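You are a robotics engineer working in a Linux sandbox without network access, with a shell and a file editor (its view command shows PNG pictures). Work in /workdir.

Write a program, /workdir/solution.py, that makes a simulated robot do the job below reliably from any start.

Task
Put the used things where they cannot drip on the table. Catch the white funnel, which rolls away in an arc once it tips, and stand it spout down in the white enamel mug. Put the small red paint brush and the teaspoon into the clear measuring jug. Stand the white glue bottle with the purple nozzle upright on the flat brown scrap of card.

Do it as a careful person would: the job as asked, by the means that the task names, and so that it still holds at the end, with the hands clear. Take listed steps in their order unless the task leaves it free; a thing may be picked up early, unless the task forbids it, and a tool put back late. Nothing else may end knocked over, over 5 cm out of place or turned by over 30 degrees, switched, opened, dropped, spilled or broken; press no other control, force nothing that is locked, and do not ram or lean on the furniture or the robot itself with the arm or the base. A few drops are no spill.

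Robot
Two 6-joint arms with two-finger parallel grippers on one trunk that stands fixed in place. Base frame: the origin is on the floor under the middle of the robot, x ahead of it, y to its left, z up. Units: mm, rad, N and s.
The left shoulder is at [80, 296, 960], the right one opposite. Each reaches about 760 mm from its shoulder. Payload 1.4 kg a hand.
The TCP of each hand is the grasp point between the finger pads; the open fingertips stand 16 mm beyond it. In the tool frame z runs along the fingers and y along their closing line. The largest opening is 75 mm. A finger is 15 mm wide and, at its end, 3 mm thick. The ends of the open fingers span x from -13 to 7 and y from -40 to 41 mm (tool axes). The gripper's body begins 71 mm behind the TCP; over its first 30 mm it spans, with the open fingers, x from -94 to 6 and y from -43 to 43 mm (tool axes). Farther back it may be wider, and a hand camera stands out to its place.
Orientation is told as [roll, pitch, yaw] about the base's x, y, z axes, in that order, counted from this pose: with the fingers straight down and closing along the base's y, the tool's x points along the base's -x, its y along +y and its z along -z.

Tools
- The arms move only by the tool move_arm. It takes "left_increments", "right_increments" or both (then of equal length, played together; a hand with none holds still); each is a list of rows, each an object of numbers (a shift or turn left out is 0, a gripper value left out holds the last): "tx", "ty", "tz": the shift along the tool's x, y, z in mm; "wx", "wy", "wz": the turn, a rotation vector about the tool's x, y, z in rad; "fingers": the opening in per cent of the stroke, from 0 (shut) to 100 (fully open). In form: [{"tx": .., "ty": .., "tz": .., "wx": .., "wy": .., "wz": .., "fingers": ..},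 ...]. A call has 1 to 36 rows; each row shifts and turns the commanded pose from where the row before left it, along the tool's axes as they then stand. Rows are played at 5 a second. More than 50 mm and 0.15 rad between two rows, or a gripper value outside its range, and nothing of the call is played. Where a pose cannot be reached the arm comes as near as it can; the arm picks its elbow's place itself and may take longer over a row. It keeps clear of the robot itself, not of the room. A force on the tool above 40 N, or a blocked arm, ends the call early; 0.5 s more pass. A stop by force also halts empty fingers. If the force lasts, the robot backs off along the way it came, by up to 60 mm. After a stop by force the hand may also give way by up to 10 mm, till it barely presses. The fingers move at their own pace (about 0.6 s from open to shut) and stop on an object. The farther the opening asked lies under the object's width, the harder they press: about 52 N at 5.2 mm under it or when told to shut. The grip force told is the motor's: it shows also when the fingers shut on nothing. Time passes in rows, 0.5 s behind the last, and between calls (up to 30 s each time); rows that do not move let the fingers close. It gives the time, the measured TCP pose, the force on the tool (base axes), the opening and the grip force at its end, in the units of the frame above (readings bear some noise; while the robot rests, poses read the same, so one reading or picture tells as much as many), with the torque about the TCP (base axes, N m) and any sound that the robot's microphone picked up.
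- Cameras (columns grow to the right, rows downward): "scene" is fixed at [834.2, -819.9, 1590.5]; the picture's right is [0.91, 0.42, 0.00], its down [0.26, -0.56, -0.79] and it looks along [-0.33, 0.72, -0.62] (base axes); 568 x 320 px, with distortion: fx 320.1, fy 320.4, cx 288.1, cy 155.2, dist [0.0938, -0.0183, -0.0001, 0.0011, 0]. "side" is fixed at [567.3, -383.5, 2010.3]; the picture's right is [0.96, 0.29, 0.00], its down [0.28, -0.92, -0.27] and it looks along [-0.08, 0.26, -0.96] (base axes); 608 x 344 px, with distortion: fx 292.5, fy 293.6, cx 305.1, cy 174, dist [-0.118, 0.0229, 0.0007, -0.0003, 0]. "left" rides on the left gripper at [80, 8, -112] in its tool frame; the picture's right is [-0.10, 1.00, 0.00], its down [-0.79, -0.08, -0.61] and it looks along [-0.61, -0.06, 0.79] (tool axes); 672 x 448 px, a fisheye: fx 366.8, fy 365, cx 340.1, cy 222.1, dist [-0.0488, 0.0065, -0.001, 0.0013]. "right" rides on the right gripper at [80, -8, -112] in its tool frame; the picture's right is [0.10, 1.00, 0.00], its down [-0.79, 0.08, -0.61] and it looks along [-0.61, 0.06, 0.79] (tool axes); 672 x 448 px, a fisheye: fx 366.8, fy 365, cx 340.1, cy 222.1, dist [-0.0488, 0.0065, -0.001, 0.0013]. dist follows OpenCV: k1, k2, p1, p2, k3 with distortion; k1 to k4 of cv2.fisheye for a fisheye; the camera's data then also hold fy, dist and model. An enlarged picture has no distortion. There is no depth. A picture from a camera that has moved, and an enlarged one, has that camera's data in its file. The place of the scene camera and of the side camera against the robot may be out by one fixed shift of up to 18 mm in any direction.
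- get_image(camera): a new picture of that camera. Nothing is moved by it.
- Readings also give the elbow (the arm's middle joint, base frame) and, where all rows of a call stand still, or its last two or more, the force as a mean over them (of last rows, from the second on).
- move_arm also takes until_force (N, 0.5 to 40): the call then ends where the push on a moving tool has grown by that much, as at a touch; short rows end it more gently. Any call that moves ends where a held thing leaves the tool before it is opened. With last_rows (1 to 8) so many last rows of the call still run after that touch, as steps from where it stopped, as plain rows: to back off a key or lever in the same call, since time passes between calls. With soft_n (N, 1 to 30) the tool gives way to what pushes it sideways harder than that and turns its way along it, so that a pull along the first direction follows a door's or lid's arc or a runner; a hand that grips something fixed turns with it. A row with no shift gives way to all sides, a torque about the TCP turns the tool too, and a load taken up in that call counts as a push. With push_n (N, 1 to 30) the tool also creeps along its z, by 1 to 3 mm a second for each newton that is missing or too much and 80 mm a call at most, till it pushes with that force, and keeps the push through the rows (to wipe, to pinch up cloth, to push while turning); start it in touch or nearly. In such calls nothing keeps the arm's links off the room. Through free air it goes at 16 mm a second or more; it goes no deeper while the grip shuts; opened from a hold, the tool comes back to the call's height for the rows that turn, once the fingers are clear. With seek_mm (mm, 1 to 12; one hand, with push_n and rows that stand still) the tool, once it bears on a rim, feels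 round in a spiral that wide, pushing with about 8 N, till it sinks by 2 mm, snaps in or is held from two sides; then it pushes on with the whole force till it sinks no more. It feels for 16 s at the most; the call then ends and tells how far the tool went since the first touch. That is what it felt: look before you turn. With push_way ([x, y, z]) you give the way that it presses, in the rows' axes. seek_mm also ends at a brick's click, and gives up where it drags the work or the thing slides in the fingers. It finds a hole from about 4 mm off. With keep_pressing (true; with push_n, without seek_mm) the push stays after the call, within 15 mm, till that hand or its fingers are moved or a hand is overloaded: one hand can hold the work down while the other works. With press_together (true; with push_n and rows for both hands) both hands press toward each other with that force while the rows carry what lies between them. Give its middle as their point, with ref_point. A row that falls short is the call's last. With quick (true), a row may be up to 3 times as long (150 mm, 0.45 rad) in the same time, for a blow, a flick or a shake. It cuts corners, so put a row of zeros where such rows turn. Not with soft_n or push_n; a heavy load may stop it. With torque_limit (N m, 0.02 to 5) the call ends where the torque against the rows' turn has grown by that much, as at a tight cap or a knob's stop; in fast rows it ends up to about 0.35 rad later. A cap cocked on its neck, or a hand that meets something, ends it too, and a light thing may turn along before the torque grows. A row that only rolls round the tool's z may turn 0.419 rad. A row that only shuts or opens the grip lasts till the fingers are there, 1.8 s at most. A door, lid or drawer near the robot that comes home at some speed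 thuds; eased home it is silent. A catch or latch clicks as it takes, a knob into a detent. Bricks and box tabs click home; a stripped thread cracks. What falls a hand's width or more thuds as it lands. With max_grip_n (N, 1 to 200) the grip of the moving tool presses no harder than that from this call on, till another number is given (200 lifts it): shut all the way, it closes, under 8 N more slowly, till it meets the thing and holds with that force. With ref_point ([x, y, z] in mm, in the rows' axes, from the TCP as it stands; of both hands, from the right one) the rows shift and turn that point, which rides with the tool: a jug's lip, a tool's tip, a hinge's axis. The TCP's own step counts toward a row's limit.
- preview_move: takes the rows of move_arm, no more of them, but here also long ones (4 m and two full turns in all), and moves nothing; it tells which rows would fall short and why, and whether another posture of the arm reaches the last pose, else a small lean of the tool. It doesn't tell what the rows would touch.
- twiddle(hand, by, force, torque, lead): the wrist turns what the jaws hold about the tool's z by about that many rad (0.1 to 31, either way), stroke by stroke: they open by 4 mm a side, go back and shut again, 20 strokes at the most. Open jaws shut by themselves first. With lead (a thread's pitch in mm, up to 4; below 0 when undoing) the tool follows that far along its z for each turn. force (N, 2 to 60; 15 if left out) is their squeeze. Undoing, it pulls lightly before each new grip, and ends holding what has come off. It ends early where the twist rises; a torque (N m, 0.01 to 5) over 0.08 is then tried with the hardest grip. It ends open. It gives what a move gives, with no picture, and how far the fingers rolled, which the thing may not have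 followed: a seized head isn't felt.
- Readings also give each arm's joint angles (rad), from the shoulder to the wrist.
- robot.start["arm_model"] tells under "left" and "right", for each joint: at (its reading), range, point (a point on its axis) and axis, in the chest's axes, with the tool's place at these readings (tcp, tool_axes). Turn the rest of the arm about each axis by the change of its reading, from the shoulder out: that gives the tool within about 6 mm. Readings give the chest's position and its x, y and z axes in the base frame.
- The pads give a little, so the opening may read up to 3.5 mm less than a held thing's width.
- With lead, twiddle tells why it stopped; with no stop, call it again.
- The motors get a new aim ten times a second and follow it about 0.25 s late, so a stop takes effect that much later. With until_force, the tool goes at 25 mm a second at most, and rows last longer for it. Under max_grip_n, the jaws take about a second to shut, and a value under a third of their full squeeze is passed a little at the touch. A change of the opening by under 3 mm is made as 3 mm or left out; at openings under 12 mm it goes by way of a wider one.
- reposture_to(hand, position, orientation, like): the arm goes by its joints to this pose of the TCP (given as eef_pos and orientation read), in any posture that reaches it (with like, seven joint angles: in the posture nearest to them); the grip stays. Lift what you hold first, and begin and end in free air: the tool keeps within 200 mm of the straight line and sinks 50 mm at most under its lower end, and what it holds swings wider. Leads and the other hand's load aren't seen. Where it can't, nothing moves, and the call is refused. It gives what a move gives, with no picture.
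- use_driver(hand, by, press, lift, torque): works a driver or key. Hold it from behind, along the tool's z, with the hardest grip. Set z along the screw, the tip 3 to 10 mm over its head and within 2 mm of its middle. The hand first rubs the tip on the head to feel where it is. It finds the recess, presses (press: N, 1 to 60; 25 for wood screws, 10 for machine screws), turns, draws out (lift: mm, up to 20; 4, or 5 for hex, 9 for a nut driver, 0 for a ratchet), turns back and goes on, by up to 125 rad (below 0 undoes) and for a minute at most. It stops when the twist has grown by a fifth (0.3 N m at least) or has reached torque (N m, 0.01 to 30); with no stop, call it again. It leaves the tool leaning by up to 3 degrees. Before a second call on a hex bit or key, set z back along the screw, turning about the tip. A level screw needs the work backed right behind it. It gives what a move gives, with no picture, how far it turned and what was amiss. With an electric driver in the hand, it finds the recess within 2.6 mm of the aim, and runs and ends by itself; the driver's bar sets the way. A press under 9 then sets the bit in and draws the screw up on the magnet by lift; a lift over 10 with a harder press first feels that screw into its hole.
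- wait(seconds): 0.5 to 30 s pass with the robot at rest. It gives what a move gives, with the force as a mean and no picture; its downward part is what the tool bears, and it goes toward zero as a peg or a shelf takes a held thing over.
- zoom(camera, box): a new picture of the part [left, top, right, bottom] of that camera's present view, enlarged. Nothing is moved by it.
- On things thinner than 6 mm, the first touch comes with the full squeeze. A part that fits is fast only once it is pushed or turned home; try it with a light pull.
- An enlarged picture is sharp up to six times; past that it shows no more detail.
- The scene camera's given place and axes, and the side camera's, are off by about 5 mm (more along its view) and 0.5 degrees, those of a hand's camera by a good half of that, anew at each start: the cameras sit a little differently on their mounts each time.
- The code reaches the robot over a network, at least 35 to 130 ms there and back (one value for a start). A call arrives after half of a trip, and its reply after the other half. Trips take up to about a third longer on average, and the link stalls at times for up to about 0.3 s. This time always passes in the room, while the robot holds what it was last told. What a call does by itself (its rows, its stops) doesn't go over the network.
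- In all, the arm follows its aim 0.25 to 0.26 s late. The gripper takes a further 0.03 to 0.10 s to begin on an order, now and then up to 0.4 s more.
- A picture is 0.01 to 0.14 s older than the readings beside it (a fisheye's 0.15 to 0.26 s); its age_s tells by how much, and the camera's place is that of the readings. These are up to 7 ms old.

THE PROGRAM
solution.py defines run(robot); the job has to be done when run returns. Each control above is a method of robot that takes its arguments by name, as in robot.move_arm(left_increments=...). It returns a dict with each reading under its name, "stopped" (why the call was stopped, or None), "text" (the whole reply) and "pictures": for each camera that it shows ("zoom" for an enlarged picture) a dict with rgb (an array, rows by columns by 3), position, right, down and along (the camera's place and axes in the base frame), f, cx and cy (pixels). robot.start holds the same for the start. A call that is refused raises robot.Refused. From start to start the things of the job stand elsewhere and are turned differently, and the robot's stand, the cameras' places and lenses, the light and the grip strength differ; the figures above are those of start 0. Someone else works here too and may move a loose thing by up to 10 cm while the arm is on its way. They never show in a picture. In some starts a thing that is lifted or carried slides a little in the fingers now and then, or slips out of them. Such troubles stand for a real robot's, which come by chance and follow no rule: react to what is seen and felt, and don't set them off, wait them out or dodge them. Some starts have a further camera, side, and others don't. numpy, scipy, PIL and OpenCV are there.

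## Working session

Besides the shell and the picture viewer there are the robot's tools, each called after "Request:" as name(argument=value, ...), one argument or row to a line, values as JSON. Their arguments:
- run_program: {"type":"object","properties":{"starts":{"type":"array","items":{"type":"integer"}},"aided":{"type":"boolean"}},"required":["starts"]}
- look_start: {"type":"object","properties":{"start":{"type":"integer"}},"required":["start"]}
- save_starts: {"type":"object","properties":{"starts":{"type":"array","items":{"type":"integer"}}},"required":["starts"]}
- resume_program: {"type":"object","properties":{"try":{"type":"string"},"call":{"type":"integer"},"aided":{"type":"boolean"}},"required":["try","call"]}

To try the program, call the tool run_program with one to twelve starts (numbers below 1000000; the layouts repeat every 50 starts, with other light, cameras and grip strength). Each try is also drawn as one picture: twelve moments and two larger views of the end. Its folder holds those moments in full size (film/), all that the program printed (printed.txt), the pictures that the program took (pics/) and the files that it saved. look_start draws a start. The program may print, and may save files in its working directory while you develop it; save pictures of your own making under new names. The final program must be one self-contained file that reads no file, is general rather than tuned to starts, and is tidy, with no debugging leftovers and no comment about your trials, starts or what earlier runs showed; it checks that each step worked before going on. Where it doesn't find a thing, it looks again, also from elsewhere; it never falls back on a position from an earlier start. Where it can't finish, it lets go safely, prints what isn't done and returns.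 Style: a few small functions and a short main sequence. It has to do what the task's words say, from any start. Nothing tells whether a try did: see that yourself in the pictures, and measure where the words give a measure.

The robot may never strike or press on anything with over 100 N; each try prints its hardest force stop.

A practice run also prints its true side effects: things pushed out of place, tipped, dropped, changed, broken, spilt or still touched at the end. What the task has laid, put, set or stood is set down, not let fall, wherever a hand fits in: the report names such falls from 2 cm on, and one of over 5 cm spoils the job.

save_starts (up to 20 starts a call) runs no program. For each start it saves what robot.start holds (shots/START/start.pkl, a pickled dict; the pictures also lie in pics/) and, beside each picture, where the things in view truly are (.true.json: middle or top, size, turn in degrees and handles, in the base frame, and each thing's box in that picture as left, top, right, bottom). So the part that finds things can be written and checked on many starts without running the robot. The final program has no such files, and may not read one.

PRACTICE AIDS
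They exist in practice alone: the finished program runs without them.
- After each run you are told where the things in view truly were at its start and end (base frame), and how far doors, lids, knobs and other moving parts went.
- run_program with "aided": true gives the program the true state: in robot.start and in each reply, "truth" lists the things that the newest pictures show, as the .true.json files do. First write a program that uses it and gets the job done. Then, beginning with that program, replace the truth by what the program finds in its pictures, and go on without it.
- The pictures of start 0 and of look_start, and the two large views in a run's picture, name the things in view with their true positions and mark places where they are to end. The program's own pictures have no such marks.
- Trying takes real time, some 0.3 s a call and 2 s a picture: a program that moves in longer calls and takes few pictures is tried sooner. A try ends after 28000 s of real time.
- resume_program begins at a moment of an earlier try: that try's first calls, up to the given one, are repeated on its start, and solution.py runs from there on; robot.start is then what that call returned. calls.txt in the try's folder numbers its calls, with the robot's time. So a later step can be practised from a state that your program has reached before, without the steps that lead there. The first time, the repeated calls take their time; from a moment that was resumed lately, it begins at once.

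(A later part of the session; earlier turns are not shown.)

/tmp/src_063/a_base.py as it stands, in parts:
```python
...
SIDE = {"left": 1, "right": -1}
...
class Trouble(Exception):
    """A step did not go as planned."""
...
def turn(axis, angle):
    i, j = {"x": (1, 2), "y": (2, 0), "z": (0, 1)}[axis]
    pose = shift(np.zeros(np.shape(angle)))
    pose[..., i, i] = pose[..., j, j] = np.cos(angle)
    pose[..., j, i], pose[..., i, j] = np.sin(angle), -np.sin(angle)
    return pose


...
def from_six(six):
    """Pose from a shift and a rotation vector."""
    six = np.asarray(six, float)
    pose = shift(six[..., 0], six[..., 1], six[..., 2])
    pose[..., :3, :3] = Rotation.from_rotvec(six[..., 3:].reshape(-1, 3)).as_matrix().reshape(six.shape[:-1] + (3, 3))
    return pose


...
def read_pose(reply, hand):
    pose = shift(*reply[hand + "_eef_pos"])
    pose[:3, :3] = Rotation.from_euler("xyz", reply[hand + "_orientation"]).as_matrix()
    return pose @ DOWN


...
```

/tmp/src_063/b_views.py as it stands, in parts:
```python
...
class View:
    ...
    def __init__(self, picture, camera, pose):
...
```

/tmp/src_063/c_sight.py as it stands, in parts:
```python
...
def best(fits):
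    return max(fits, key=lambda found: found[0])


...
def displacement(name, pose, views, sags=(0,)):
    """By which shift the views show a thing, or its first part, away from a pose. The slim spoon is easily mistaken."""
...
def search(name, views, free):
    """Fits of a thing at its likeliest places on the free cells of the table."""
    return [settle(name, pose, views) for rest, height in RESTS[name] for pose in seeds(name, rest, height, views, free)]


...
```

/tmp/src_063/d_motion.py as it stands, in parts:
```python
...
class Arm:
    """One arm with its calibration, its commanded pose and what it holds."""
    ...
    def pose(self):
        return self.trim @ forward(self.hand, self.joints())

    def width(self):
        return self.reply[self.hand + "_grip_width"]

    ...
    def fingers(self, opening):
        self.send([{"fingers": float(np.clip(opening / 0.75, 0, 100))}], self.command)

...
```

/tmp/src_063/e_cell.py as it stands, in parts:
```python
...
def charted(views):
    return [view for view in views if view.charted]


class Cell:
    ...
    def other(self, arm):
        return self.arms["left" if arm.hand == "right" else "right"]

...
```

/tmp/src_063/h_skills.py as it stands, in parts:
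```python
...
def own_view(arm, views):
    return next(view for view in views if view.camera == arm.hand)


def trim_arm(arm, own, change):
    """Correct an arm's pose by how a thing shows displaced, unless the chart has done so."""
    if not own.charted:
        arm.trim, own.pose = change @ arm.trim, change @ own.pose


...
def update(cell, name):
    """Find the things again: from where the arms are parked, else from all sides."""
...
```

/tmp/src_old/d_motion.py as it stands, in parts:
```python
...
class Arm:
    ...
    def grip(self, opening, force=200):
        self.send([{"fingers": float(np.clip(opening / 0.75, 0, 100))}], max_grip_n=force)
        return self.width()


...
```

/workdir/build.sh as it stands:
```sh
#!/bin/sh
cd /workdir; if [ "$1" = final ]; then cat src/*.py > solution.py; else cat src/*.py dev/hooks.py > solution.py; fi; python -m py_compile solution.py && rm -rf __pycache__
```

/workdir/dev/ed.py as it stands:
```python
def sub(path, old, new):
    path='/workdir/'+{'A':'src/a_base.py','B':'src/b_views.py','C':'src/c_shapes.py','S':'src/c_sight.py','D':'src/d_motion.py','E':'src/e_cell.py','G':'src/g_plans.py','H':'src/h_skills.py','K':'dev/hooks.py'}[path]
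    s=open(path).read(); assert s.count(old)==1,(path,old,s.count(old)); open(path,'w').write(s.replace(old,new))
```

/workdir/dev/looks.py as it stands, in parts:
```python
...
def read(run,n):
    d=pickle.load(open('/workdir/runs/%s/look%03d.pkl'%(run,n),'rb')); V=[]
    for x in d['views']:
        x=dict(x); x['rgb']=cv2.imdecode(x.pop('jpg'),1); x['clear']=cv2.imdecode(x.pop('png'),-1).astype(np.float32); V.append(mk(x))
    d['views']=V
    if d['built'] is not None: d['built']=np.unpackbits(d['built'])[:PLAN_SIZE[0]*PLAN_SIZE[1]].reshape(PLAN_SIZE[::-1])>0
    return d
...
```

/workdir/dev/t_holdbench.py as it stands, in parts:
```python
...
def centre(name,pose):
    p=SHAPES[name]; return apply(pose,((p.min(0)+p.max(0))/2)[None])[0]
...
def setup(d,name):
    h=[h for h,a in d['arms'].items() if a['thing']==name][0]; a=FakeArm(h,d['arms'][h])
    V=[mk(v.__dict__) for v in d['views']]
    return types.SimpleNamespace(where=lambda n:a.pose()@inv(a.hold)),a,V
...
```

```bash
cd /workdir/dev && grep -n "Arm(" *.py ../src/*.py | head; python - <<'E'
from ed import sub
sub('D','''    def __init__(self, robot, hand):
        self.robot, self.hand, self.reply = robot, hand, robot.start
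''','''    def __init__(self, robot, hand, pair):
        self.robot, self.hand, self.pair, self.reply = robot, hand, pair, robot.start
''')
sub('D','''        """Take in the reply to a move that was to end with this commanded pose."""
        stopped = reply["stopped"] or next((key for key in reply if "out of reach" in key), None)
        self.reply, self.command = reply, read_pose(reply, self.hand) if stopped else command
        if stopped:
            raise Trouble(f"the {self.hand} arm stopped: {stopped}")
''','''        """Take in the reply to a move that was to end with this commanded pose. A stop resets both arms' commands."""
        stopped = reply["stopped"] or next((key for key in reply if "out of reach" in key), None)
        for arm in self.pair.values():
            arm.reply, arm.command = reply, read_pose(reply, arm.hand) if reply["stopped"] else arm.command
        self.command = read_pose(reply, self.hand) if stopped else command
        if stopped:
            raise Trouble(f"the {self.hand} arm stopped: {stopped}")
''')
sub('D','''    def holding(self):
''','''    def pressing(self):
        return self.reply[self.hand + "_grasp_force"] > 20

    def holding(self):
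''')
sub('E','''        self.robot = robot
        self.arms = {hand: Arm(robot, hand) for hand in SIDE}
''','''        self.robot, self.arms = robot, {}
        self.arms.update({hand: Arm(robot, hand, self.arms) for hand in SIDE})
''')
sub('H','''    arm.fingers(0)
    if not job.grip.width[0]''','''    try:
        arm.fingers(0)
    except Trouble:  # the call also stops where the thing leaves the other hand for this one
        if not (cell.other(arm).thing and arm.pressing()):
            raise
    if not job.grip.width[0]''')
sub('H','''        if arm.thing and arm.reply[arm.hand + "_grasp_force"] < 20:
''','''        if arm.thing and not arm.pressing():
''')
E
cd .. && ./build.sh && grep -n "pair" src/*.py
```

```text
t_holdbench.py:20:    h=[h for h,a in d['arms'].items() if a['thing']==name][0]; a=FakeArm(h,d['arms'][h])
../src/e_cell.py:28:        self.arms = {hand: Arm(robot, hand) for hand in SIDE}
src/d_motion.py:16:    def __init__(self, robot, hand, pair):
src/d_motion.py:17:        self.robot, self.hand, self.pair, self.reply = robot, hand, pair, robot.start
src/d_motion.py:44:        for arm in self.pair.values():
```

Request:
run_program(
  starts=[6171],
  aided=true,
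)

```text
start 6171: the program ran to its end; ended at 757 s after 699 calls; force stops 0; side effects: none; picture: runs/067_start6171/film.png
truly, at the start (base frame, mm): funnel middle [602.0, 54.0, 942.0], turned -81.0 degrees; enamel mug middle [628.0, 320.0, 920.0], turned 36.0 degrees; paint brush middle [446.0, -417.0, 887.0], turned -102.0 degrees; measuring jug middle [663.0, -241.0, 952.0], turned 25.0 degrees; teaspoon middle [583.0, -74.0, 887.0], turned -172.0 degrees; glue bottle middle [470.0, 151.0, 967.0], turned 136.0 degrees; scrap card middle [729.0, 90.0, 881.0], turned -90.0 degrees; sanding block middle [480.0, -650.0, 895.0], turned -90.0 degrees
truly, at the end (base frame, mm): funnel middle [612.0, 320.0, 946.0], turned 102.0 degrees; enamel mug middle [628.0, 320.0, 920.0], turned 36.0 degrees; paint brush middle [684.0, -250.0, 970.0], turned -178.0 degrees; measuring jug middle [661.0, -242.0, 952.0], turned 24.0 degrees; teaspoon middle [650.0, -268.0, 940.0], turned 177.0 degrees; glue bottle middle [727.0, 90.0, 970.0], turned 163.0 degrees; scrap card middle [729.0, 90.0, 881.0], turned -90.0 degrees
truly, parts that move: cooler latch turns from 0 (shut) to 90 (open) degrees: -0 at the start, -0 to -0 on the way, -0 at the end; tool case clasp turns from 0 (shut) to 75 (open) degrees: 0 at the start, 0 to 0 on the way, 0 at the end; plain end carrying handle turns from 0 (shut) to 168 (open) degrees: -0 at the start, -0 to -0 on the way, -0 at the end; tool case lid turns from 0 (shut) to 105 (open) degrees: -0 at the start, -0 to -0 on the way, -0 at the end; cooler lid turns from 0 (shut) to 100 (open) degrees: -0 at the start, -0 to -0 on the way, -0 at the end; drain end carrying handle turns from 0 (shut) to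 168 (open) degrees: -0 at the start, -0 to -0 on the way, -0 at the end
g funnel - the right arm stopped: stopped in row 1 (right hand): the held thing left the tool; the commanded pose is now the measured one
g spoon - the fingers missed the spoon
g spoon - the fingers missed the spoon
```

```bash
cd /workdir && sed -n 22,110p runs/067_start6171/log.txt | cut -c1-220
```

```text
  82  111    locate card 0.54 first 0.54 false 0.29 [728 96.7 882] err [-1.0 6.4 1.0] true tilt 0 yaw -90.0 low 0
  82  111 PICK_UP funnel
  82  111 CHOOSE funnel
  82  115  plan funnel right by_spout 0 29.14 tool z [0.7 0.4 -0.5] [0.6 0.8 -0.0] down [520 -45.8 1150] [-0.4 0.9 0.2]
  82  115 TAKE ('right', 'by_spout', None)
 113  125     fingers r 60 60.00
 113  125     route 1
 121  132   look 2 take sight 4 l [-2.9 -0.1 2.3] r [-3.2 -0.9 5.0]
 121  132    locate funnel 0.60  moved 0.8 err [-1.2 5.3 0.5] true tilt 0 yaw -81.0 low 0
 121  132    displ right 0.59 0.60 [0.8 -1.0 -0.7]
 124  133     reach r [-0.8 -1.5 -2.0] gap 2.6 bias [-0.3 0.8 -0.1 0.0 0.0 0.3]
 127  137   look 3 take sight 4 l [-2.8 -0.3 2.3] r --
 127  137    locate funnel 0.57  moved 1.7 err [-1.4 6.9 0.5] true tilt 0 yaw -81.0 low 0
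 127  137    displ right 0.59 0.60 [-5.9 -10.8 0.4]
 130  138     reach r [0.3 0.6 1.8] gap 1.9 bias [-0.3 0.6 -0.4 -0.2 0.4 -0.4]
 131  138     reach r [-0.3 0.0 -1.6] gap 1.6 bias [-0.2 0.7 -0.4 -0.2 0.1 -0.4]
 133  139 !! TROUBLE in heed : the right arm stopped: stopped in row 1 (right hand): the held thing left the tool; the commanded pose is now the measured one
 133  139 DELIVER funnel
 133  139 LET_GO
 134  140     fingers r 60 60.00
 137  141     route 1
 145  152   look 4 deliver update 16 l [-3.1 -0.2 2.2] r [-5.1 -0.2 3.3]
 145  153    locate funnel 0.60 first 0.55 false 0.00 moved 18.7 err [-2.2 6.1 0.5] true tilt 0 yaw -25.0 low 0
 145  153    locate mug 0.61  moved 1.2 err [-1.5 5.4 -0.0] true tilt 0 yaw 36.0 low 0
 145  153    locate jug 0.63  moved 0.6 err [1.7 11.5 1.5] true tilt 0 yaw 25.0 low 0
 145  153    locate bottle 0.61  moved 1.9 err [-0.7 5.8 0.5] true tilt 0 yaw 136.0 low 0
 145  153    locate brush 0.69  moved 1.1 err [3.6 12.3 -0.5] true tilt 0 yaw -102.0 low 0
 145  153    locate spoon 0.61  moved 0.7 err [-1.7 7.0 -0.6] true tilt 0 yaw -172.0 low 0
 145  157    locate card 0.43 first 0.43 false 0.28 moved 0.2 err [-1.1 6.5 1.0] true tilt 0 yaw -90.0 low 0
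 145  157 PICK_UP funnel
 145  157 CHOOSE funnel
 145  161  plan funnel right by_spout 0 28.95 tool z [0.8 0.5 -0.4] [0.6 0.8 -0.2] down [520 -38.1 1136] [-0.4 0.9 0.2]
 145  161 TAKE ('right', 'by_spout', None)
 156  164     fingers r 60 60.00
 156  164     route 1
 164  170   look 5 take sight 4 l [-2.8 -0.1 2.1] r --
 164  170    locate funnel 0.57  moved 0.7 err [-1.7 5.6 0.5] true tilt 0 yaw -25.0 low 0
 164  170    displ right 0.62 0.61 [3.6 -0.2 -7.1]
 168  171     reach r [-1.0 -2.6 -1.5] gap 3.1 bias [-0.2 0.5 0.1 -0.2 0.0 -0.3]
 170  175   look 6 take sight 4 l [-2.8 -0.1 1.9] r --
 170  175    locate funnel 0.58  moved 0.1 err [-1.8 5.7 0.5] true tilt 0 yaw -25.0 low 0
 170  175    displ right 0.58 0.58 [-4.2 -6.3 -0.0]
 173  176     reach r [-0.5 -0.0 0.0] gap 0.5 bias [-0.0 0.5 -0.0 -0.6 -0.3 -0.1]
 174  176     reach r [-0.8 0.2 -0.6] gap 1.0 bias [-0.0 0.6 -0.2 -0.2 -0.2 -0.1]
 176  177     fingers r 0 15.60
 179  180     reach r [1.2 0.3 1.6] gap 2.0 bias [0.3 -1.1 -0.4 -0.5 -0.2 0.2]
 179  180 CARRY funnel
 181  185   look 7 deliver carry 4 l [-2.9 -0.0 2.1] r --
 181  185    displ left side scene 0.58 0.58 [0.5 -0.0 -1.3]
 181  185    hold funnel w 15.60 m 0.62 0.62 change [-0.2 0.9 0.0] [-0.6 -0.3 0.1] err [-2.6 6.3 -0.6] true tilt 0 yaw -26.0 low 50 est tilt 180
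 181  185 CHOOSE funnel
 181  187  plan funnel right by_spout 0 29.16 tool z [0.8 0.5 -0.4] [0.5 0.8 -0.4] down [520 -70.0 1157] [-0.4 0.9 0.2]
 181  187     route 1
 190  194     reach r [-0.5 -0.6 2.7] gap 2.8 bias [-0.1 -1.4 0.8 -0.9 0.2 1.1]
 192  199   look 8 carry check_way 4 l [-2.9 -0.2 2.3] r [-3.9 2.3 6.3]
 192  200    displ left side scene 0.28 0.19 [0.0 0.0 0.0]
 192  200    hold funnel w 12.20 m 0.17 0.24 0.20 0.25 change [0.0 -0.0 -0.0] [0.0 0.0 -0.0] err [14.3 -21.8 14.6] true tilt 94 yaw 110.0 low 195 est tilt 80
 192  200 HAND_OVER
 192  202  plan funnel left by_rim mug 30.26 tool z [0.6 -0.8 0.2] [0.5 -0.2 -0.9] down [614 315 887] [-0.0 -0.0 1.0]
 192  202 TAKE ('left', 'by_rim', 'mug')
 196  204     fingers l 42 42.20
 196  204     route 1
 204  213   look 9 take sight 4 l -- r [-3.5 2.3 6.0]
 204  213    displ side scene 0.27 0.29 [0.0 0.0 0.0]
 204  214    hold funnel w 12.20 m 0.22 0.22 0.23 0.24 change [0.0 -0.0 -0.0] [0.0 0.0 -0.0] err [13.5 -22.2 14.1] true tilt 94 yaw 110.0 low 196 est tilt 80
 204  214    displ left 0.31 0.32 [0.0 0.0 0.0]
 207  216     reach l [0.0 2.0 -0.3] gap 2.0 bias [-0.1 0.6 -0.5 -0.3 0.0 0.2]
 210  221   look 10 take sight 4 l -- r [-3.3 1.7 5.6]
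 210  221    displ side scene 0.29 0.29 [0.0 0.0 0.0]
 210  222    hold funnel w 12.20 m 0.21 0.33 0.33 0.31 change [0.0 -0.0 -0.0] [0.0 0.0 -0.0] err [13.7 -23.0 13.9] true tilt 94 yaw 111.0 low 197 est tilt 80
 210  222    displ left 0.22 0.27 [0.0 0.0 0.0]
 212  223     reach l [0.3 -1.2 0.5] gap 1.4 bias [-0.3 0.7 -0.7 -0.2 0.2 0.1]
 213  224     reach l [-0.0 0.3 -0.1] gap 0.6 bias [-0.4 0.6 -0.7 0.1 0.6 0.1]
 214  225 !! TROUBLE in heed : the left arm stopped: stopped in row 1 (right hand): the held thing left the tool; the commanded pose is now the measured one
 214  225 LET_GO
 215  226     fingers r 60 60.40
 218  228     route 1
 223  232 DELIVER funnel
 223  232 CARRY funnel
 225  238   look 11 deliver carry 4 l -- r [-5.0 -0.2 3.3]
 225  238    displ right side scene 0.25 0.23 [0.0 0.0 0.0]
 225  238    hold funnel w 7.20 m 0.16 0.21 0.21 0.21 change [0.0 -0.0 0.0] [0.0 0.0 0.0] err [8.1 -17.6 17.8] true tilt 119 yaw 47.0 low 160 est tilt 80
 225  238 CHOOSE funnel
 225  240  plan funnel left by_rim mug 31.87 tool z [0.6 -0.8 0.2] [0.5 -0.2 -0.9] down [614 315 887] [-0.0 0.0 1.0]
 225  240     route 2
 235  248     reach l [1.5 0.5 -0.2] gap 1.6 bias [0.3 0.4 0.2 -0.9 -0.1 0.4]
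 237  255   look 12 carry check_way 6 l [-2.3 0.3 -0.2] r [-6.1 0.3 3.1]
 237  255    displ right side side 0.31 0.33 [0.0 0.0 0.0]
 237  255    hold funnel w 7.20 m 0.22 0.47 0.47 0.27 change [-6.2 -3.2 -11.3] [1.9 22.1 -0.2] err [-9.7 3.4 1.1] true tilt 162 yaw 75.0 low 88 est tilt 20
```

```bash
cd /workdir && sed -n 110,135p runs/067_start6171/log.txt | cut -c1-200; cat dev/t_holdbench.py; du -sh runs; df -h /workdir | tail -1; ls runs/*/look001.pkl | wc -l
```

```text
 237  255    hold funnel w 7.20 m 0.22 0.47 0.47 0.27 change [-6.2 -3.2 -11.3] [1.9 22.1 -0.2] err [-9.7 3.4 1.1] true tilt 162 yaw 75.0 low 88 est tilt 20
 237  255    locate mug 0.58  moved 0.9 err [-0.7 5.8 -0.0] true tilt 0 yaw 36.0 low 0
 237  255 CHOOSE funnel
 237  258  plan funnel left by_rim mug 31.75 tool z [0.5 -0.2 -0.9] [0.6 -0.2 -0.7] down [615 316 887] [0.0 -0.0 1.0]
 237  258     route 1
 244  263     reach l [-0.0 0.9 3.1] gap 3.3 bias [-0.0 -0.8 0.3 -1.1 -0.2 0.1]
 246  269   look 13 carry check_way 5 l [-3.9 2.2 -0.5] r [-4.2 0.1 2.6]
 246  269    displ right side scene 0.44 0.47 [-0.4 -0.9 -1.3]
 246  270    hold funnel w 7.20 m 0.47 0.48 0.48 0.48 change [-0.1 -1.4 0.9] [0.2 -1.0 -0.2] err [-10.0 -1.9 0.4] true tilt 177 yaw 101.0 low 89 est tilt 1
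 246  270    locate mug 0.60  moved 0.7 err [-1.3 6.3 -0.0] true tilt 0 yaw 36.0 low 0
 246  270 SET_DOWN ('left', 'by_rim', 'mug')
 250  272     reach l [0.2 0.1 0.8] gap 0.8 bias [-0.2 0.5 -0.3 -0.1 0.4 0.4]
 253  275     reach l [-0.2 0.4 2.0] gap 2.1 bias [-0.1 -1.3 1.2 -1.5 0.3 0.3]
 255  280   look 14 set_down check_way 4 l [-5.0 2.7 -0.5] r [-5.0 0.4 3.3]
 255  280    displ right side scene 0.48 0.52 [-0.2 -0.5 -0.4]
 255  280    hold funnel w 7.20 m 0.43 0.42 0.44 0.43 change [-0.1 -0.2 0.5] [0.4 -0.6 -0.4] err [-9.3 -3.0 -0.6] true tilt 178 yaw 101.0 low 21 est tilt 2
 255  280    locate mug 0.60  moved 0.2 err [-1.2 6.5 -0.0] true tilt 0 yaw 36.0 low 0
 260  283 LET_GO
 261  284     fingers l 42 42.60
 264  286     route 1
 270  292   look 15 deliver in_place 4 l [-2.7 -0.9 2.5] r --
 270  292 IN_PLACE funnel True best 0.54 err [-1.7 3.6 0.4] true tilt 180 yaw 102.0 low 4 est tilt 1
 270  292 DELIVER brush
 273  302   look 16 deliver update 16 l [-2.7 -1.2 2.6] r [-3.7 0.1 2.9]
 273  302    locate jug 0.62  moved 0.1 err [1.6 11.5 1.5] true tilt 0 yaw 25.0 low 0
 273  302    locate bottle 0.64  moved 0.2 err [-0.8 5.6 0.5] true tilt 0 yaw 136.0 low 0
from looks import *
import re
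def cases(names,first=22):
    for p in sorted(glob.glob('/workdir/runs/*/log.txt')):
        run=p.split('/')[-2]
        if int(run[:3])<first: continue
        L=open(p).read().split('\n')
        for i,l in enumerate(L):
            if ' look ' in l: last=l.split()
            m=re.search(r'hold (\w+) w (\S+) m .* err ',l)
            if m and m[1] in names: yield run,int(last[3]),m[1],('jug' if 'locate jug' in L[i+1] else last[4]+last[5])
def centre(name,pose):
    p=SHAPES[name]; return apply(pose,((p.min(0)+p.max(0))/2)[None])[0]
class FakeArm:
    def __init__(s,hand,d): s.hand,s.thing,s.hold,s._p,s._w,s.trim=hand,d['thing'],d['hold'],d['pose'],d['width'],shift()
    def pose(s): return s.trim@s._p
    def width(s): return s._w
    def holding(s): return True
def setup(d,name):
    h=[h for h,a in d['arms'].items() if a['thing']==name][0]; a=FakeArm(h,d['arms'][h])
    V=[mk(v.__dict__) for v in d['views']]
    return types.SimpleNamespace(where=lambda n:a.pose()@inv(a.hold)),a,V
def offset(run):
    E=[]
    for l in open('/workdir/runs/%s/log.txt'%run):
        m=re.search(r'locate (jug|spoon|brush) (\S+) .*err \[(.*?)\]',l)
        if m and float(m[2])>0.5: E.append((m[1],np.array(m[3].split(),float)))
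    return {k:np.median([e for n,e in E if (n=='jug')==k] or [np.zeros(3)],0)*[1,1,0] for k in (True,False)}
def bench(variants,names,reps=1):
    out=[]
    for run,n,name,kind in cases(names):
        d=read(run,n); t=d['truth'].get(NAMES[name])
        if not t: continue
        true=np.array(t['centre'])+offset(run)[kind=='jug']; row=[]
        for f in variants:
            es=[]
            for _ in range(reps):
                c,a,V=setup(d,name); f(c,a,V); es.append(norm(centre(name,c.where(name))-true))
            row.append(max(es))
        out.append((run,n,name,kind=='jug',row))
    for name in names:
        for k in (False,True):
            A=np.array([o[4] for o in out if o[2]==name and o[3]==k])
            if not len(A): continue
            print(name,'hover' if k else 'other',len(A))
            for j,f in enumerate(variants): print('   %-10s'%f.__name__,np.percentile(A[:,j],[50,75,90,97,100]).round(1),'mean %.2f'%A[:,j].mean())
    for o in out:
        if max(o[4])>13: print(*o[:4],np.round(o[4]))
def none(c,a,V): pass
16G	runs
/dev/vda        252G   19G   63G  24% /
106
```

```bash
cd /workdir && python - <<'E'
import glob,re,collections
cnt=collections.Counter(); bad=collections.defaultdict(list)
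for f in sorted(glob.glob('runs/*/log.txt')):
    last=None
    for l in open(f):
        m=re.search(r'look (\d+)',l)
        if m: last=int(m.group(1))
        m=re.search(r'hold (funnel|brush|bottle) w ([\d.]+) m ([\d. ]+) change.*err \[(.*?)\]',l)
        if m:
            cnt[m.group(1)]+=1
            ms=list(map(float,m.group(3).split())); e=list(map(float,m.group(4).split()))
            n=sum(x*x for x in e)**.5
            if max(ms)<0.42 or n>16: bad[m.group(1)].append((f[5:-8],last,m.group(2),max(ms),e))
print(cnt)
import os
for k,v in bad.items():
    print(k,len(v))
    for x in v[-28:]: print('  ',x,os.path.exists('runs/%s/look%03d.pkl'%(x[0],x[1])))
E
```

```text
Counter({'funnel': 684, 'bottle': 346, 'brush': 253})
bottle 36
   ('020_start17', 39, '28.50', 0.47, [0.2, 16.1, 0.7]) True
   ('021_start12', 48, '40.30', 0.33, [-1.3, -4.0, 0.9]) True
   ('022_start128', 38, '28.40', 0.39, [-3.5, 13.1, 22.9]) True
   ('022_start128', 39, '28.40', 0.41, [0.2, 12.8, 19.8]) True
   ('027_start138', 37, '34.20', 0.44, [5.5, 15.1, 19.0]) True
   ('027_start138', 38, '26.70', 0.44, [-4.7, 0.3, 46.2]) True
   ('027_start138', 39, '26.70', 0.39, [-8.4, -1.6, 46.7]) True
   ('027_start138', 40, '26.70', 0.47, [-4.4, 1.6, 20.8]) True
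   ('029_start208', 48, '41.00', 0.51, [10.2, 12.4, 2.1]) True
   ('029_start222', 35, '40.60', 0.48, [1.5, -17.1, 1.4]) True
   ('029_start222', 36, '40.60', 0.47, [0.8, -16.1, 0.4]) True
   ('038_start328', 45, '28.00', 0.42, [-2.3, 11.0, 15.5]) True
   ('038_start6117', 42, '28.00', 0.52, [-8.0, 14.9, -0.0]) True
   ('038_start6117', 43, '28.00', 0.51, [-0.5, 20.0, 0.1]) True
   ('038_start6117', 44, '28.00', 0.43, [2.5, 19.6, -7.6]) True
   ('038_start6117', 45, '28.00', 0.52, [0.9, 20.0, -1.5]) True
   ('038_start6117', 46, '28.00', 0.51, [0.8, 19.9, -0.5]) True
   ('038_start6117', 47, '28.00', 0.51, [0.3, 19.0, -0.3]) True
   ('038_start6117', 48, '28.00', 0.46, [0.7, 19.4, -0.1]) True
   ('038_start6117', 49, '28.00', 0.51, [-0.7, 19.3, 1.0]) True
   ('038_start6117', 50, '28.00', 0.51, [-0.2, 20.7, -0.3]) True
   ('038_start6117', 51, '28.00', 0.51, [0.2, 19.6, -2.1]) True
   ('046_start319', 32, '28.30', 0.41, [3.9, 1.3, -0.8]) True
   ('046_start328', 54, '25.80', 0.47, [-9.2, 16.6, -1.1]) True
   ('046_start328', 55, '25.80', 0.5, [-9.6, 16.8, -2.6]) True
   ('046_start6117', 39, '28.00', 0.51, [-8.8, 15.0, 0.0]) True
   ('046_start6117', 40, '28.00', 0.52, [-0.4, 19.4, -1.7]) True
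   ('046_start6117', 41, '28.00', 0.56, [-0.8, 19.0, -2.0]) True
brush 21
   ('018_start24', 21, '23.90', 0.61, [-14.2, -12.4, -4.1]) True
   ('018_start29', 17, '23.50', 0.65, [-12.7, -8.9, -5.8]) True
   ('018_start8', 16, '24.00', 0.63, [19.6, 9.7, -2.0]) True
   ('018_start8', 17, '24.00', 0.57, [18.9, 2.7, 9.5]) True
   ('019_start17', 20, '23.60', 0.51, [9.1, 14.2, 2.9]) True
   ('019_start22', 20, '23.60', 0.58, [-13.9, 7.3, 9.7]) True
   ('020_start17', 17, '23.60', 0.5, [9.6, 15.5, 1.8]) True
   ('021_start11', 30, '23.80', 0.66, [-11.4, -9.9, 5.7]) True
   ('022_start121', 15, '23.70', 0.66, [18.7, 2.4, -0.8]) True
   ('025_start134', 16, '23.80', 0.51, [5.8, -15.5, 5.7]) True
   ('027_start135', 16, '23.70', 0.62, [-14.8, -10.2, 6.7]) True
   ('029_start208', 15, '23.80', 0.69, [19.3, 11.7, -1.6]) True
   ('029_start208', 21, '23.60', 0.67, [20.0, 12.3, -2.2]) True
   ('029_start208', 22, '23.60', 0.69, [15.2, 13.2, -2.0]) True
   ('029_start208', 23, '23.60', 0.68, [14.5, 13.0, -1.5]) True
   ('029_start208', 27, '23.80', 0.72, [14.2, 12.2, 0.6]) True
   ('029_start208', 28, '23.80', 0.69, [12.8, 10.4, 6.8]) True
   ('030_start226', 24, '23.70', 0.6, [7.6, -14.2, 7.3]) True
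   ('030_start242', 23, '23.70', 0.47, [32.6, 5.2, 8.8]) True
   ('038_start6117', 18, '23.60', 0.63, [10.0, 15.3, 1.3]) True
   ('046_start6117', 21, '23.20', 0.61, [9.7, 17.0, 1.0]) True
funnel 29
   ('020_start36', 7, '16.80', 0.5, [13.2, 11.5, 0.8]) True
   ('020_start36', 8, '16.80', 0.47, [14.2, 11.4, -1.2]) True
   ('020_start36', 9, '16.80', 0.45, [12.5, 13.6, 1.2]) True
   ('020_start36', 10, '6.50', 0.48, [14.7, 12.4, 1.8]) True
   ('020_start36', 11, '6.50', 0.48, [15.3, -16.5, -0.7]) True
   ('020_start36', 12, '6.50', 0.44, [15.1, -15.7, -0.7]) True
   ('021_start12', 8, '6.80', 0.37, [-1.2, -6.3, -0.1]) True
   ('021_start5', 15, '7.30', 0.59, [-11.2, -8.9, 15.7]) True
   ('021_start5', 16, '7.30', 0.42, [-21.5, -7.9, 1.8]) True
   ('021_start5', 17, '7.30', 0.38, [-21.1, -8.9, 0.5]) True
   ('025_start134', 9, '6.80', 0.55, [14.4, -12.6, -1.1]) True
   ('025_start134', 10, '6.80', 0.51, [13.9, -13.3, -1.8]) True
   ('027_start138', 8, '7.50', 0.4, [-7.3, 3.2, 2.4]) True
   ('027_start184', 7, '11.90', 0.38, [5.3, -5.3, -3.0]) True
   ('027_start184', 10, '4.80', 0.54, [9.0, -14.1, -0.2]) True
   ('027_start184', 11, '4.80', 0.51, [9.0, -14.3, -0.8]) True
   ('029_start222', 10, '7.60', 0.56, [4.5, -15.6, 0.6]) True
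   ('030_start226', 12, '7.30', 0.41, [-5.9, -2.5, 2.9]) True
   ('038_start6117', 8, '6.40', 0.36, [-0.4, 10.5, 8.8]) True
   ('038_start6117', 9, '6.40', 0.55, [-7.2, 15.3, 1.0]) True
   ('038_start6117', 10, '6.40', 0.59, [-5.3, 15.6, -0.0]) True
   ('046_start328', 8, '6.00', 0.39, [-4.4, 9.8, 0.9]) True
   ('046_start6117', 9, '7.20', 0.54, [-3.6, 19.7, -0.8]) True
   ('046_start6117', 10, '7.20', 0.55, [-2.3, 18.8, 0.1]) True
   ('067_start6171', 8, '12.20', 0.25, [14.3, -21.8, 14.6]) True
   ('067_start6171', 9, '12.20', 0.24, [13.5, -22.2, 14.1]) True
   ('067_start6171', 10, '12.20', 0.33, [13.7, -23.0, 13.9]) True
   ('067_start6171', 11, '7.20', 0.21, [8.1, -17.6, 17.8]) True
```

```bash
cd /workdir/dev && cat looks.py lib.py | head -90
```

```text
from lib import *
def read(run,n):
    d=pickle.load(open('/workdir/runs/%s/look%03d.pkl'%(run,n),'rb')); V=[]
    for x in d['views']:
        x=dict(x); x['rgb']=cv2.imdecode(x.pop('jpg'),1); x['clear']=cv2.imdecode(x.pop('png'),-1).astype(np.float32); V.append(mk(x))
    d['views']=V
    if d['built'] is not None: d['built']=np.unpackbits(d['built'])[:PLAN_SIZE[0]*PLAN_SIZE[1]].reshape(PLAN_SIZE[::-1])>0
    return d
if __name__=='__main__':
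    out=[]
    for n in map(int,sys.argv[2].split(',')):
        d=read(sys.argv[1],n); cams=sys.argv[3].split(',') if len(sys.argv)>3 else None
        for v in d['views']:
            if cams and v.camera not in cams: continue
            im=np.ascontiguousarray(v.rgb)
            if len(sys.argv)>4:
                for name in sys.argv[4].split(','):
                    a=[a for a in d['arms'].values() if a['thing']==name]; P=a[0]['pose']@inv(a[0]['hold']) if a else d['things'][name]
                    for q in v.project(outline(name,P,v,MARKS[name])[:,:3])[0]: cv2.circle(im,tuple(map(int,np.round(q))),1,(0,255,0),-1)
            im=cv2.resize(im,(600,345),interpolation=cv2.INTER_AREA); cv2.putText(im,'%d %s'%(n,v.camera),(5,18),0,0.6,(255,255,0),2); out.append(im)
    save('/tmp/a.png',sheet(out[:12],3))
import pickle, json, glob, time, sys, types, os
def build(extra=()):
    src=''.join(open(f).read() for f in sorted(glob.glob('/workdir/src/*.py')))
    m=types.ModuleType('sol'); m.__file__='/tmp/sol_build.py'; open('/tmp/sol_build.py','w').write(src)
    exec(compile(src,'/tmp/sol_build.py','exec'),m.__dict__); sys.modules['sol']=m
    return m
S=build()
globals().update({k:v for k,v in S.__dict__.items() if not k.startswith('__')})
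STARTS=[0,2,4,9,11,12,24,25,30,33,38,44]
def mk(d):
    v=object.__new__(S.View); v.__dict__.update(d); v.cues={}
    if 'open' in d: v.clear=v.__dict__.pop('open')*np.float32(3000)
    return v
def load(s,drop_side=False,run=None):
    p=sorted(glob.glob(f'/workdir/runs/{run or "*"}_start{s}/log.pkl'))[-1]
    L=pickle.load(open(p,'rb'))
    r=types.SimpleNamespace(start=L['start'])
    if drop_side: r.start['pictures'].pop('side',None)
    cell=S.Cell(r)
    f=[mk(d) for d in L['fixed'] if d['camera'] in cell.fixed]; v=[mk(d) for d in L['views']]
    return cell,f,v
def truth(s):
    out={}
    for p in glob.glob(f'/workdir/shots/{s%50}/pics/*.true.json'):
        for t in json.load(open(p))['things']: out[t['name']]=t
    return out
OFF={'funnel':10,'enamel mug':16,'measuring jug':14.5}
NAMES={'funnel':'funnel','mug':'enamel mug','jug':'measuring jug','bottle':'glue bottle','brush':'paint brush','spoon':'teaspoon','card':'scrap card'}
def true_pose(s,name):
    t=truth(s)[NAMES[name]]; y=np.radians(t['yaw']); o=OFF.get(t['name'],0)
    return S.on_table(t['centre'][0]-o*np.cos(y),t['centre'][1]-o*np.sin(y),y)
def save(path,img):
    cv2.imwrite(path,np.clip(img,0,255).astype(np.uint8)[...,::-1] if img.ndim==3 else np.clip(img,0,255).astype(np.uint8))
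def sheet(imgs,cols,w=None):
    if w: imgs=[cv2.resize(i,(w,int(i.shape[0]*w/i.shape[1])),interpolation=cv2.INTER_AREA) for i in imgs]
    imgs=[np.dstack([i]*3) if i.ndim==2 else i for i in imgs]
    H=max(i.shape[0] for i in imgs); W=max(i.shape[1] for i in imgs); rows=(len(imgs)+cols-1)//cols
    out=np.zeros((rows*H,cols*W,3),np.uint8)
    for k,i in enumerate(imgs): out[k//cols*H:k//cols*H+i.shape[0],k%cols*W:k%cols*W+i.shape[1]]=np.clip(i,0,255)
    return out
np.set_printoptions(precision=2,suppress=True,linewidth=200)
def cached(s): return [mk(d) for d in pickle.load(open(f'/tmp/cache/{s}.pkl','rb'))]

def draw(view,name,pose,col=(0,255,0),scale=1,crop=None):
    """crop round the thing with the outline marks"""
    p,d=view.project(apply(pose,SHAPES[name])); lo,hi=p.min(0),p.max(0); c=(lo+hi)/2; r=max((hi-lo).max()*0.62,20)
    k=(crop or 300)/(2*r); M=np.array([[k,0,-k*(c[0]-r)],[0,k,-k*(c[1]-r)]])
    im=cv2.warpAffine((view.rgb*(0.6+0.4*(view.clear>2900)[...,None])).astype(np.uint8),M,(crop or 300,)*2,flags=cv2.INTER_CUBIC)
    own=outline(name,pose,view,MARKS[name])
    for q in view.project(own[:,:3])[0]: cv2.circle(im,tuple(map(int,np.round(M@[*q,1]))),1,col,-1)
    return im,len(own)
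```

```bash
cd /workdir/dev && export OMP_NUM_THREADS=1 && python looks.py 067_start6171 8,10,11 left,right,side,scene funnel
```

```text
(no output)
```

View /tmp/a.png

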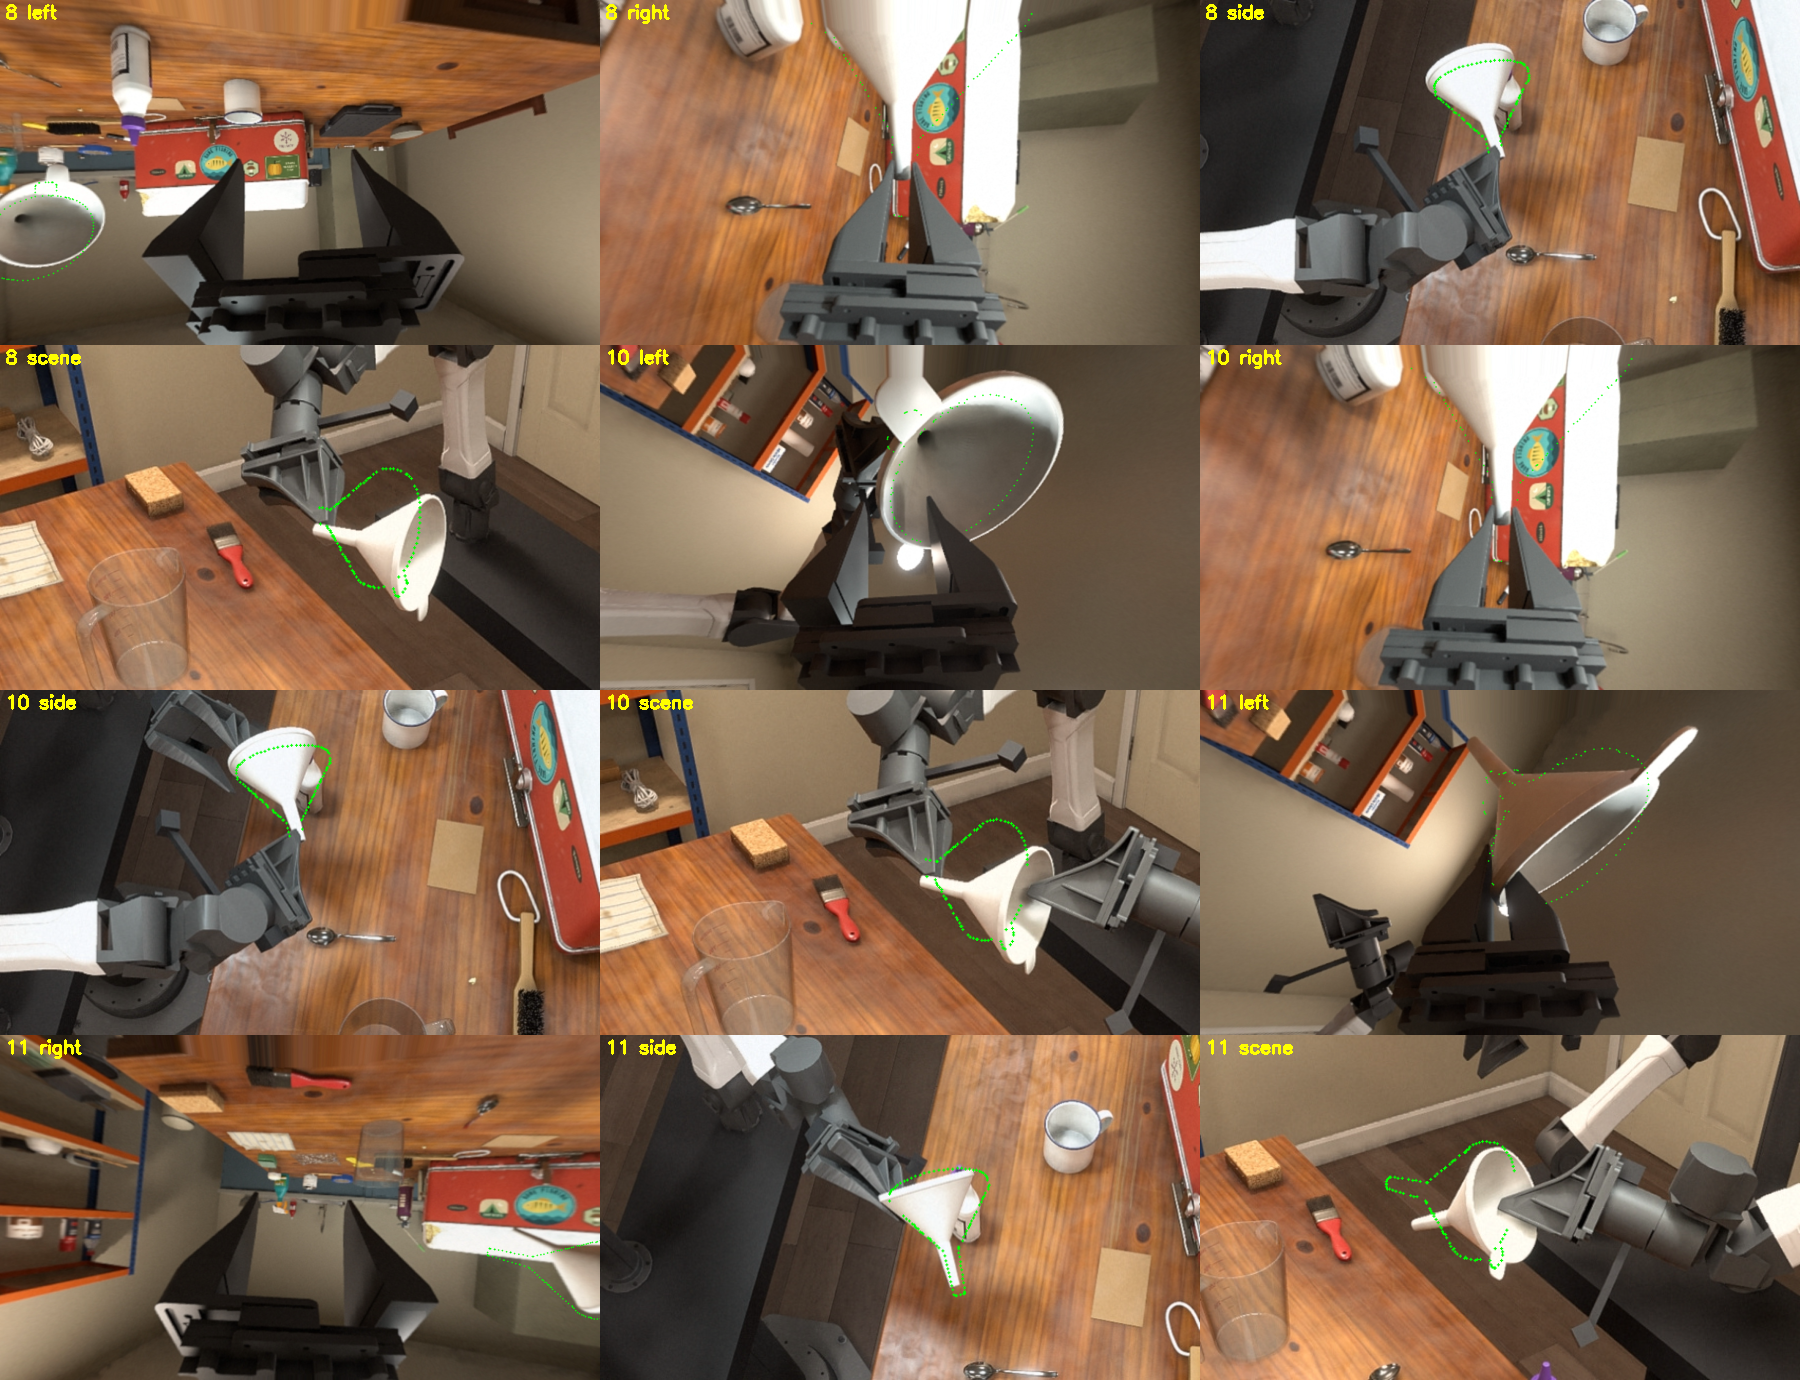

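```bash
cd /workdir/dev && export OMP_NUM_THREADS=1 && cat > t_wide.py <<'E'
from t_holdbench import *
def make(n,wide,stop):
    def refit2(arm,own,others):
        sags = (0, 12, 24) if arm.thing == "bottle" else (0,)
        trim_arm(arm, own, displacement(arm.thing, arm.pose() @ inv(arm.hold), others, sags).pose)
        tool, views = arm.pose(), others + [own]
        found = fit(arm.thing, tool @ inv(arm.hold), views, tool, STEADY)
        for swing in (0, 0.15, -0.15):
            if found.match < SURE or not swing:
                score, pose = fit(arm.thing, tool @ turn("y", swing) @ inv(arm.hold), views, tool, SLID)
                found = best([found, Fit(score - 0.06 - 0.2 * abs(swing) - 0.4 * max(0.55 - score, 0), pose)])
        arm.n=0
        if found.match<stop:
            far=Fit(0,None)
            for slide in from_six(RNG.normal(size=(n,6))*wide):
                arm.n+=1
                far=best([far,fit(arm.thing, tool @ slide @ inv(arm.hold), views, tool, SLID)])
                if far.match>SURE: break
            score,pose=fit(arm.thing,far.pose,views,tool,SLID)
            arm.far=score
            found = best([found, Fit(score - 0.1 - 0.4 * max(0.55 - score, 0), pose)])
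        if found.match > 0.25:
            arm.hold = inv(found.pose) @ tool
        arm.m=found.match
    return refit2
def go(f,d,name,pert=None):
    c,a,V=setup(d,name)
    if pert is not None: a.hold=a.hold@from_six(pert)
    own=own_view(a,V); a.far=0; f(a,own,[v for v in charted(V) if v is not own]); return a,a.pose()@inv(a.hold)
if __name__=='__main__':
    W=(12,3,12,0.08,0.22,0.08)
    for run,ns in (('067_start6171',(8,9,10,11,12)),('021_start5',(15,16,17))):
        for n in ns:
            d=read(run,n); true=np.array(d['truth']['funnel']['centre'])
            for rep in range(2):
                t=time.time(); a,P=go(make(24,W,0.38),d,'funnel'); print(run,n,'n',a.n,'m %.2f far %.2f'%(a.m,a.far),centre('funnel',P)-true,'%.1fs'%(time.time()-t))
E
python t_wide.py
```

```text
067_start6171 8 n 24 m 0.18 far 0.36 [ 14.33 -21.85  14.57] 1.0s
067_start6171 8 n 24 m 0.34 far 0.47 [2.87 5.16 4.56] 1.1s
067_start6171 9 n 24 m 0.31 far 0.45 [ 2.54 -2.   11.07] 0.8s
067_start6171 9 n 24 m 0.32 far 0.46 [ 2.31 -1.9  10.45] 0.8s
067_start6171 10 n 24 m 0.34 far 0.47 [ 2.14 -2.72 11.15] 0.8s
067_start6171 10 n 24 m 0.34 far 0.47 [ 2.42 -2.68 10.69] 0.8s
067_start6171 11 n 24 m 0.15 far 0.22 [  8.12 -17.58  17.76] 1.1s
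067_start6171 11 n 24 m 0.16 far 0.34 [  8.12 -17.58  17.76] 1.1s
067_start6171 12 n 1 m 0.38 far 0.50 [-12.1    2.01  -0.17] 0.3s
067_start6171 12 n 11 m 0.38 far 0.50 [-11.95   1.65  -1.07] 0.7s
021_start5 15 n 0 m 0.60 far 0.00 [-11.39  -9.08  16.02] 0.1s
021_start5 15 n 0 m 0.59 far 0.00 [-11.65  -9.22  16.12] 0.1s
021_start5 16 n 0 m 0.40 far 0.00 [-21.47  -8.04   1.61] 0.2s
021_start5 16 n 0 m 0.40 far 0.00 [-21.38  -7.97   1.73] 0.2s
021_start5 17 n 24 m 0.37 far 0.37 [-21.29  -8.9    0.62] 0.8s
021_start5 17 n 24 m 0.37 far 0.37 [-21.34  -8.9    0.68] 0.8s
```

```bash
cd /workdir/dev && export OMP_NUM_THREADS=1 && cat > t_wide2.py <<'E'
from t_wide import *
def make2(n,wide,stop,mode):
    def refit2(arm,own,others):
        sags = (0, 12, 24) if arm.thing == "bottle" else (0,)
        trim_arm(arm, own, displacement(arm.thing, arm.pose() @ inv(arm.hold), others, sags).pose)
        tool, views = arm.pose(), others + [own]
        found = fit(arm.thing, tool @ inv(arm.hold), views, tool, STEADY)
        for swing in (0, 0.15, -0.15):
            if found.match < SURE or not swing:
                score, pose = fit(arm.thing, tool @ turn("y", swing) @ inv(arm.hold), views, tool, SLID)
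                found = best([found, Fit(score - 0.06 - 0.2 * abs(swing) - 0.4 * max(0.55 - score, 0), pose)])
        arm.n=0
        if found.match<stop:
            far=found
            for k,six in enumerate(RNG.normal(size=(n,6))*wide):
                arm.n+=1
                if mode=='hop': p=tool@from_six(six*(1-0.8*k/n))@inv(tool)@far.pose
                elif mode=='half': p=tool@from_six(six)@inv(arm.hold) if k<n//2 else tool@from_six(six/2.5)@inv(tool)@far.pose
                far=best([far,fit(arm.thing, p, views, tool, SLID if mode!='x' else wide)])
            score,pose=far
            arm.far=score
            found = best([found, Fit(score - 0.1 - 0.4 * max(0.55 - score, 0), pose)])
        if found.match > 0.25:
            arm.hold = inv(found.pose) @ tool
        arm.m=found.match
    return refit2
if __name__=='__main__':
  for W in ((12,3,12,0.08,0.22,0.08),(14,5,14,0.15,0.25,0.15)):
   for mode in('hop','half'):
    print(W,mode)
    for run,ns in (('067_start6171',(8,9,11,12)),):
        for n in ns:
            d=read(run,n); true=np.array(d['truth']['funnel']['centre']); s=''
            for rep in range(3):
                t=time.time(); a,P=go(make2(60,W,0.38,mode),d,'funnel'); s+=' | far %.2f %s'%(a.far,np.round(centre('funnel',P)-true))
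            print(run,n,s,'%.1fs'%(time.time()-t))
E
python t_wide2.py
```

```text
(12, 3, 12, 0.08, 0.22, 0.08) hop
067_start6171 8  | far 0.48 [-2.  5.  5.] | far 0.33 [ 14. -22.  15.] | far 0.51 [0. 8. 1.] 2.2s
067_start6171 9  | far 0.50 [-0.  8.  2.] | far 0.50 [0. 9. 2.] | far 0.50 [0. 9. 2.] 1.6s
067_start6171 11  | far 0.24 [  8. -18.  18.] | far 0.36 [  8. -18.  18.] | far 0.37 [  8. -18.  18.] 2.1s
067_start6171 12  | far 0.00 [-11.   1.  -2.] | far 0.52 [-13.  -1.  -1.] | far 0.54 [-14.  -1.  -1.] 2.6s
(12, 3, 12, 0.08, 0.22, 0.08) half
067_start6171 8  | far 0.51 [0. 8. 3.] | far 0.51 [-0.  7.  0.] | far 0.51 [0. 7. 2.] 2.1s
067_start6171 9  | far 0.48 [ 5. -1. 11.] | far 0.50 [-1.  7.  2.] | far 0.50 [-1.  7.  3.] 1.5s
067_start6171 11  | far 0.37 [  8. -18.  18.] | far 0.37 [  8. -18.  18.] | far 0.36 [  8. -18.  18.] 2.1s
067_start6171 12  | far 0.00 [-12.   2.  -1.] | far 0.00 [-11.   1.  -1.] | far 0.53 [-11.   3.  -1.] 2.4s
(14, 5, 14, 0.15, 0.25, 0.15) hop
067_start6171 8  | far 0.51 [-1.  7. -0.] | far 0.51 [1. 8. 2.] | far 0.51 [-0.  8.  1.] 1.9s
067_start6171 9  | far 0.49 [-1.  7. -0.] | far 0.51 [-1.  7.  4.] | far 0.50 [-1.  7.  3.] 1.5s
067_start6171 11  | far 0.36 [  8. -18.  18.] | far 0.37 [  8. -18.  18.] | far 0.36 [  8. -18.  18.] 2.0s
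067_start6171 12  | far 0.51 [-8.  5. -0.] | far 0.53 [-11.   2.  -1.] | far 0.51 [-12.   0.  -2.] 2.4s
(14, 5, 14, 0.15, 0.25, 0.15) half
067_start6171 8  | far 0.47 [-1.  5.  4.] | far 0.50 [1. 8. 4.] | far 0.51 [-0.  8.  1.] 2.0s
067_start6171 9  | far 0.50 [-1.  6.  3.] | far 0.50 [0. 9. 2.] | far 0.48 [ 2. 11.  2.] 1.6s
067_start6171 11  | far 0.36 [  8. -18.  18.] | far 0.36 [  8. -18.  18.] | far 0.37 [  8. -18.  18.] 2.2s
067_start6171 12  | far 0.51 [-12.   1.  -2.] | far 0.00 [-11.   1.  -2.] | far 0.00 [-10.   3.  -0.] 0.2s
```

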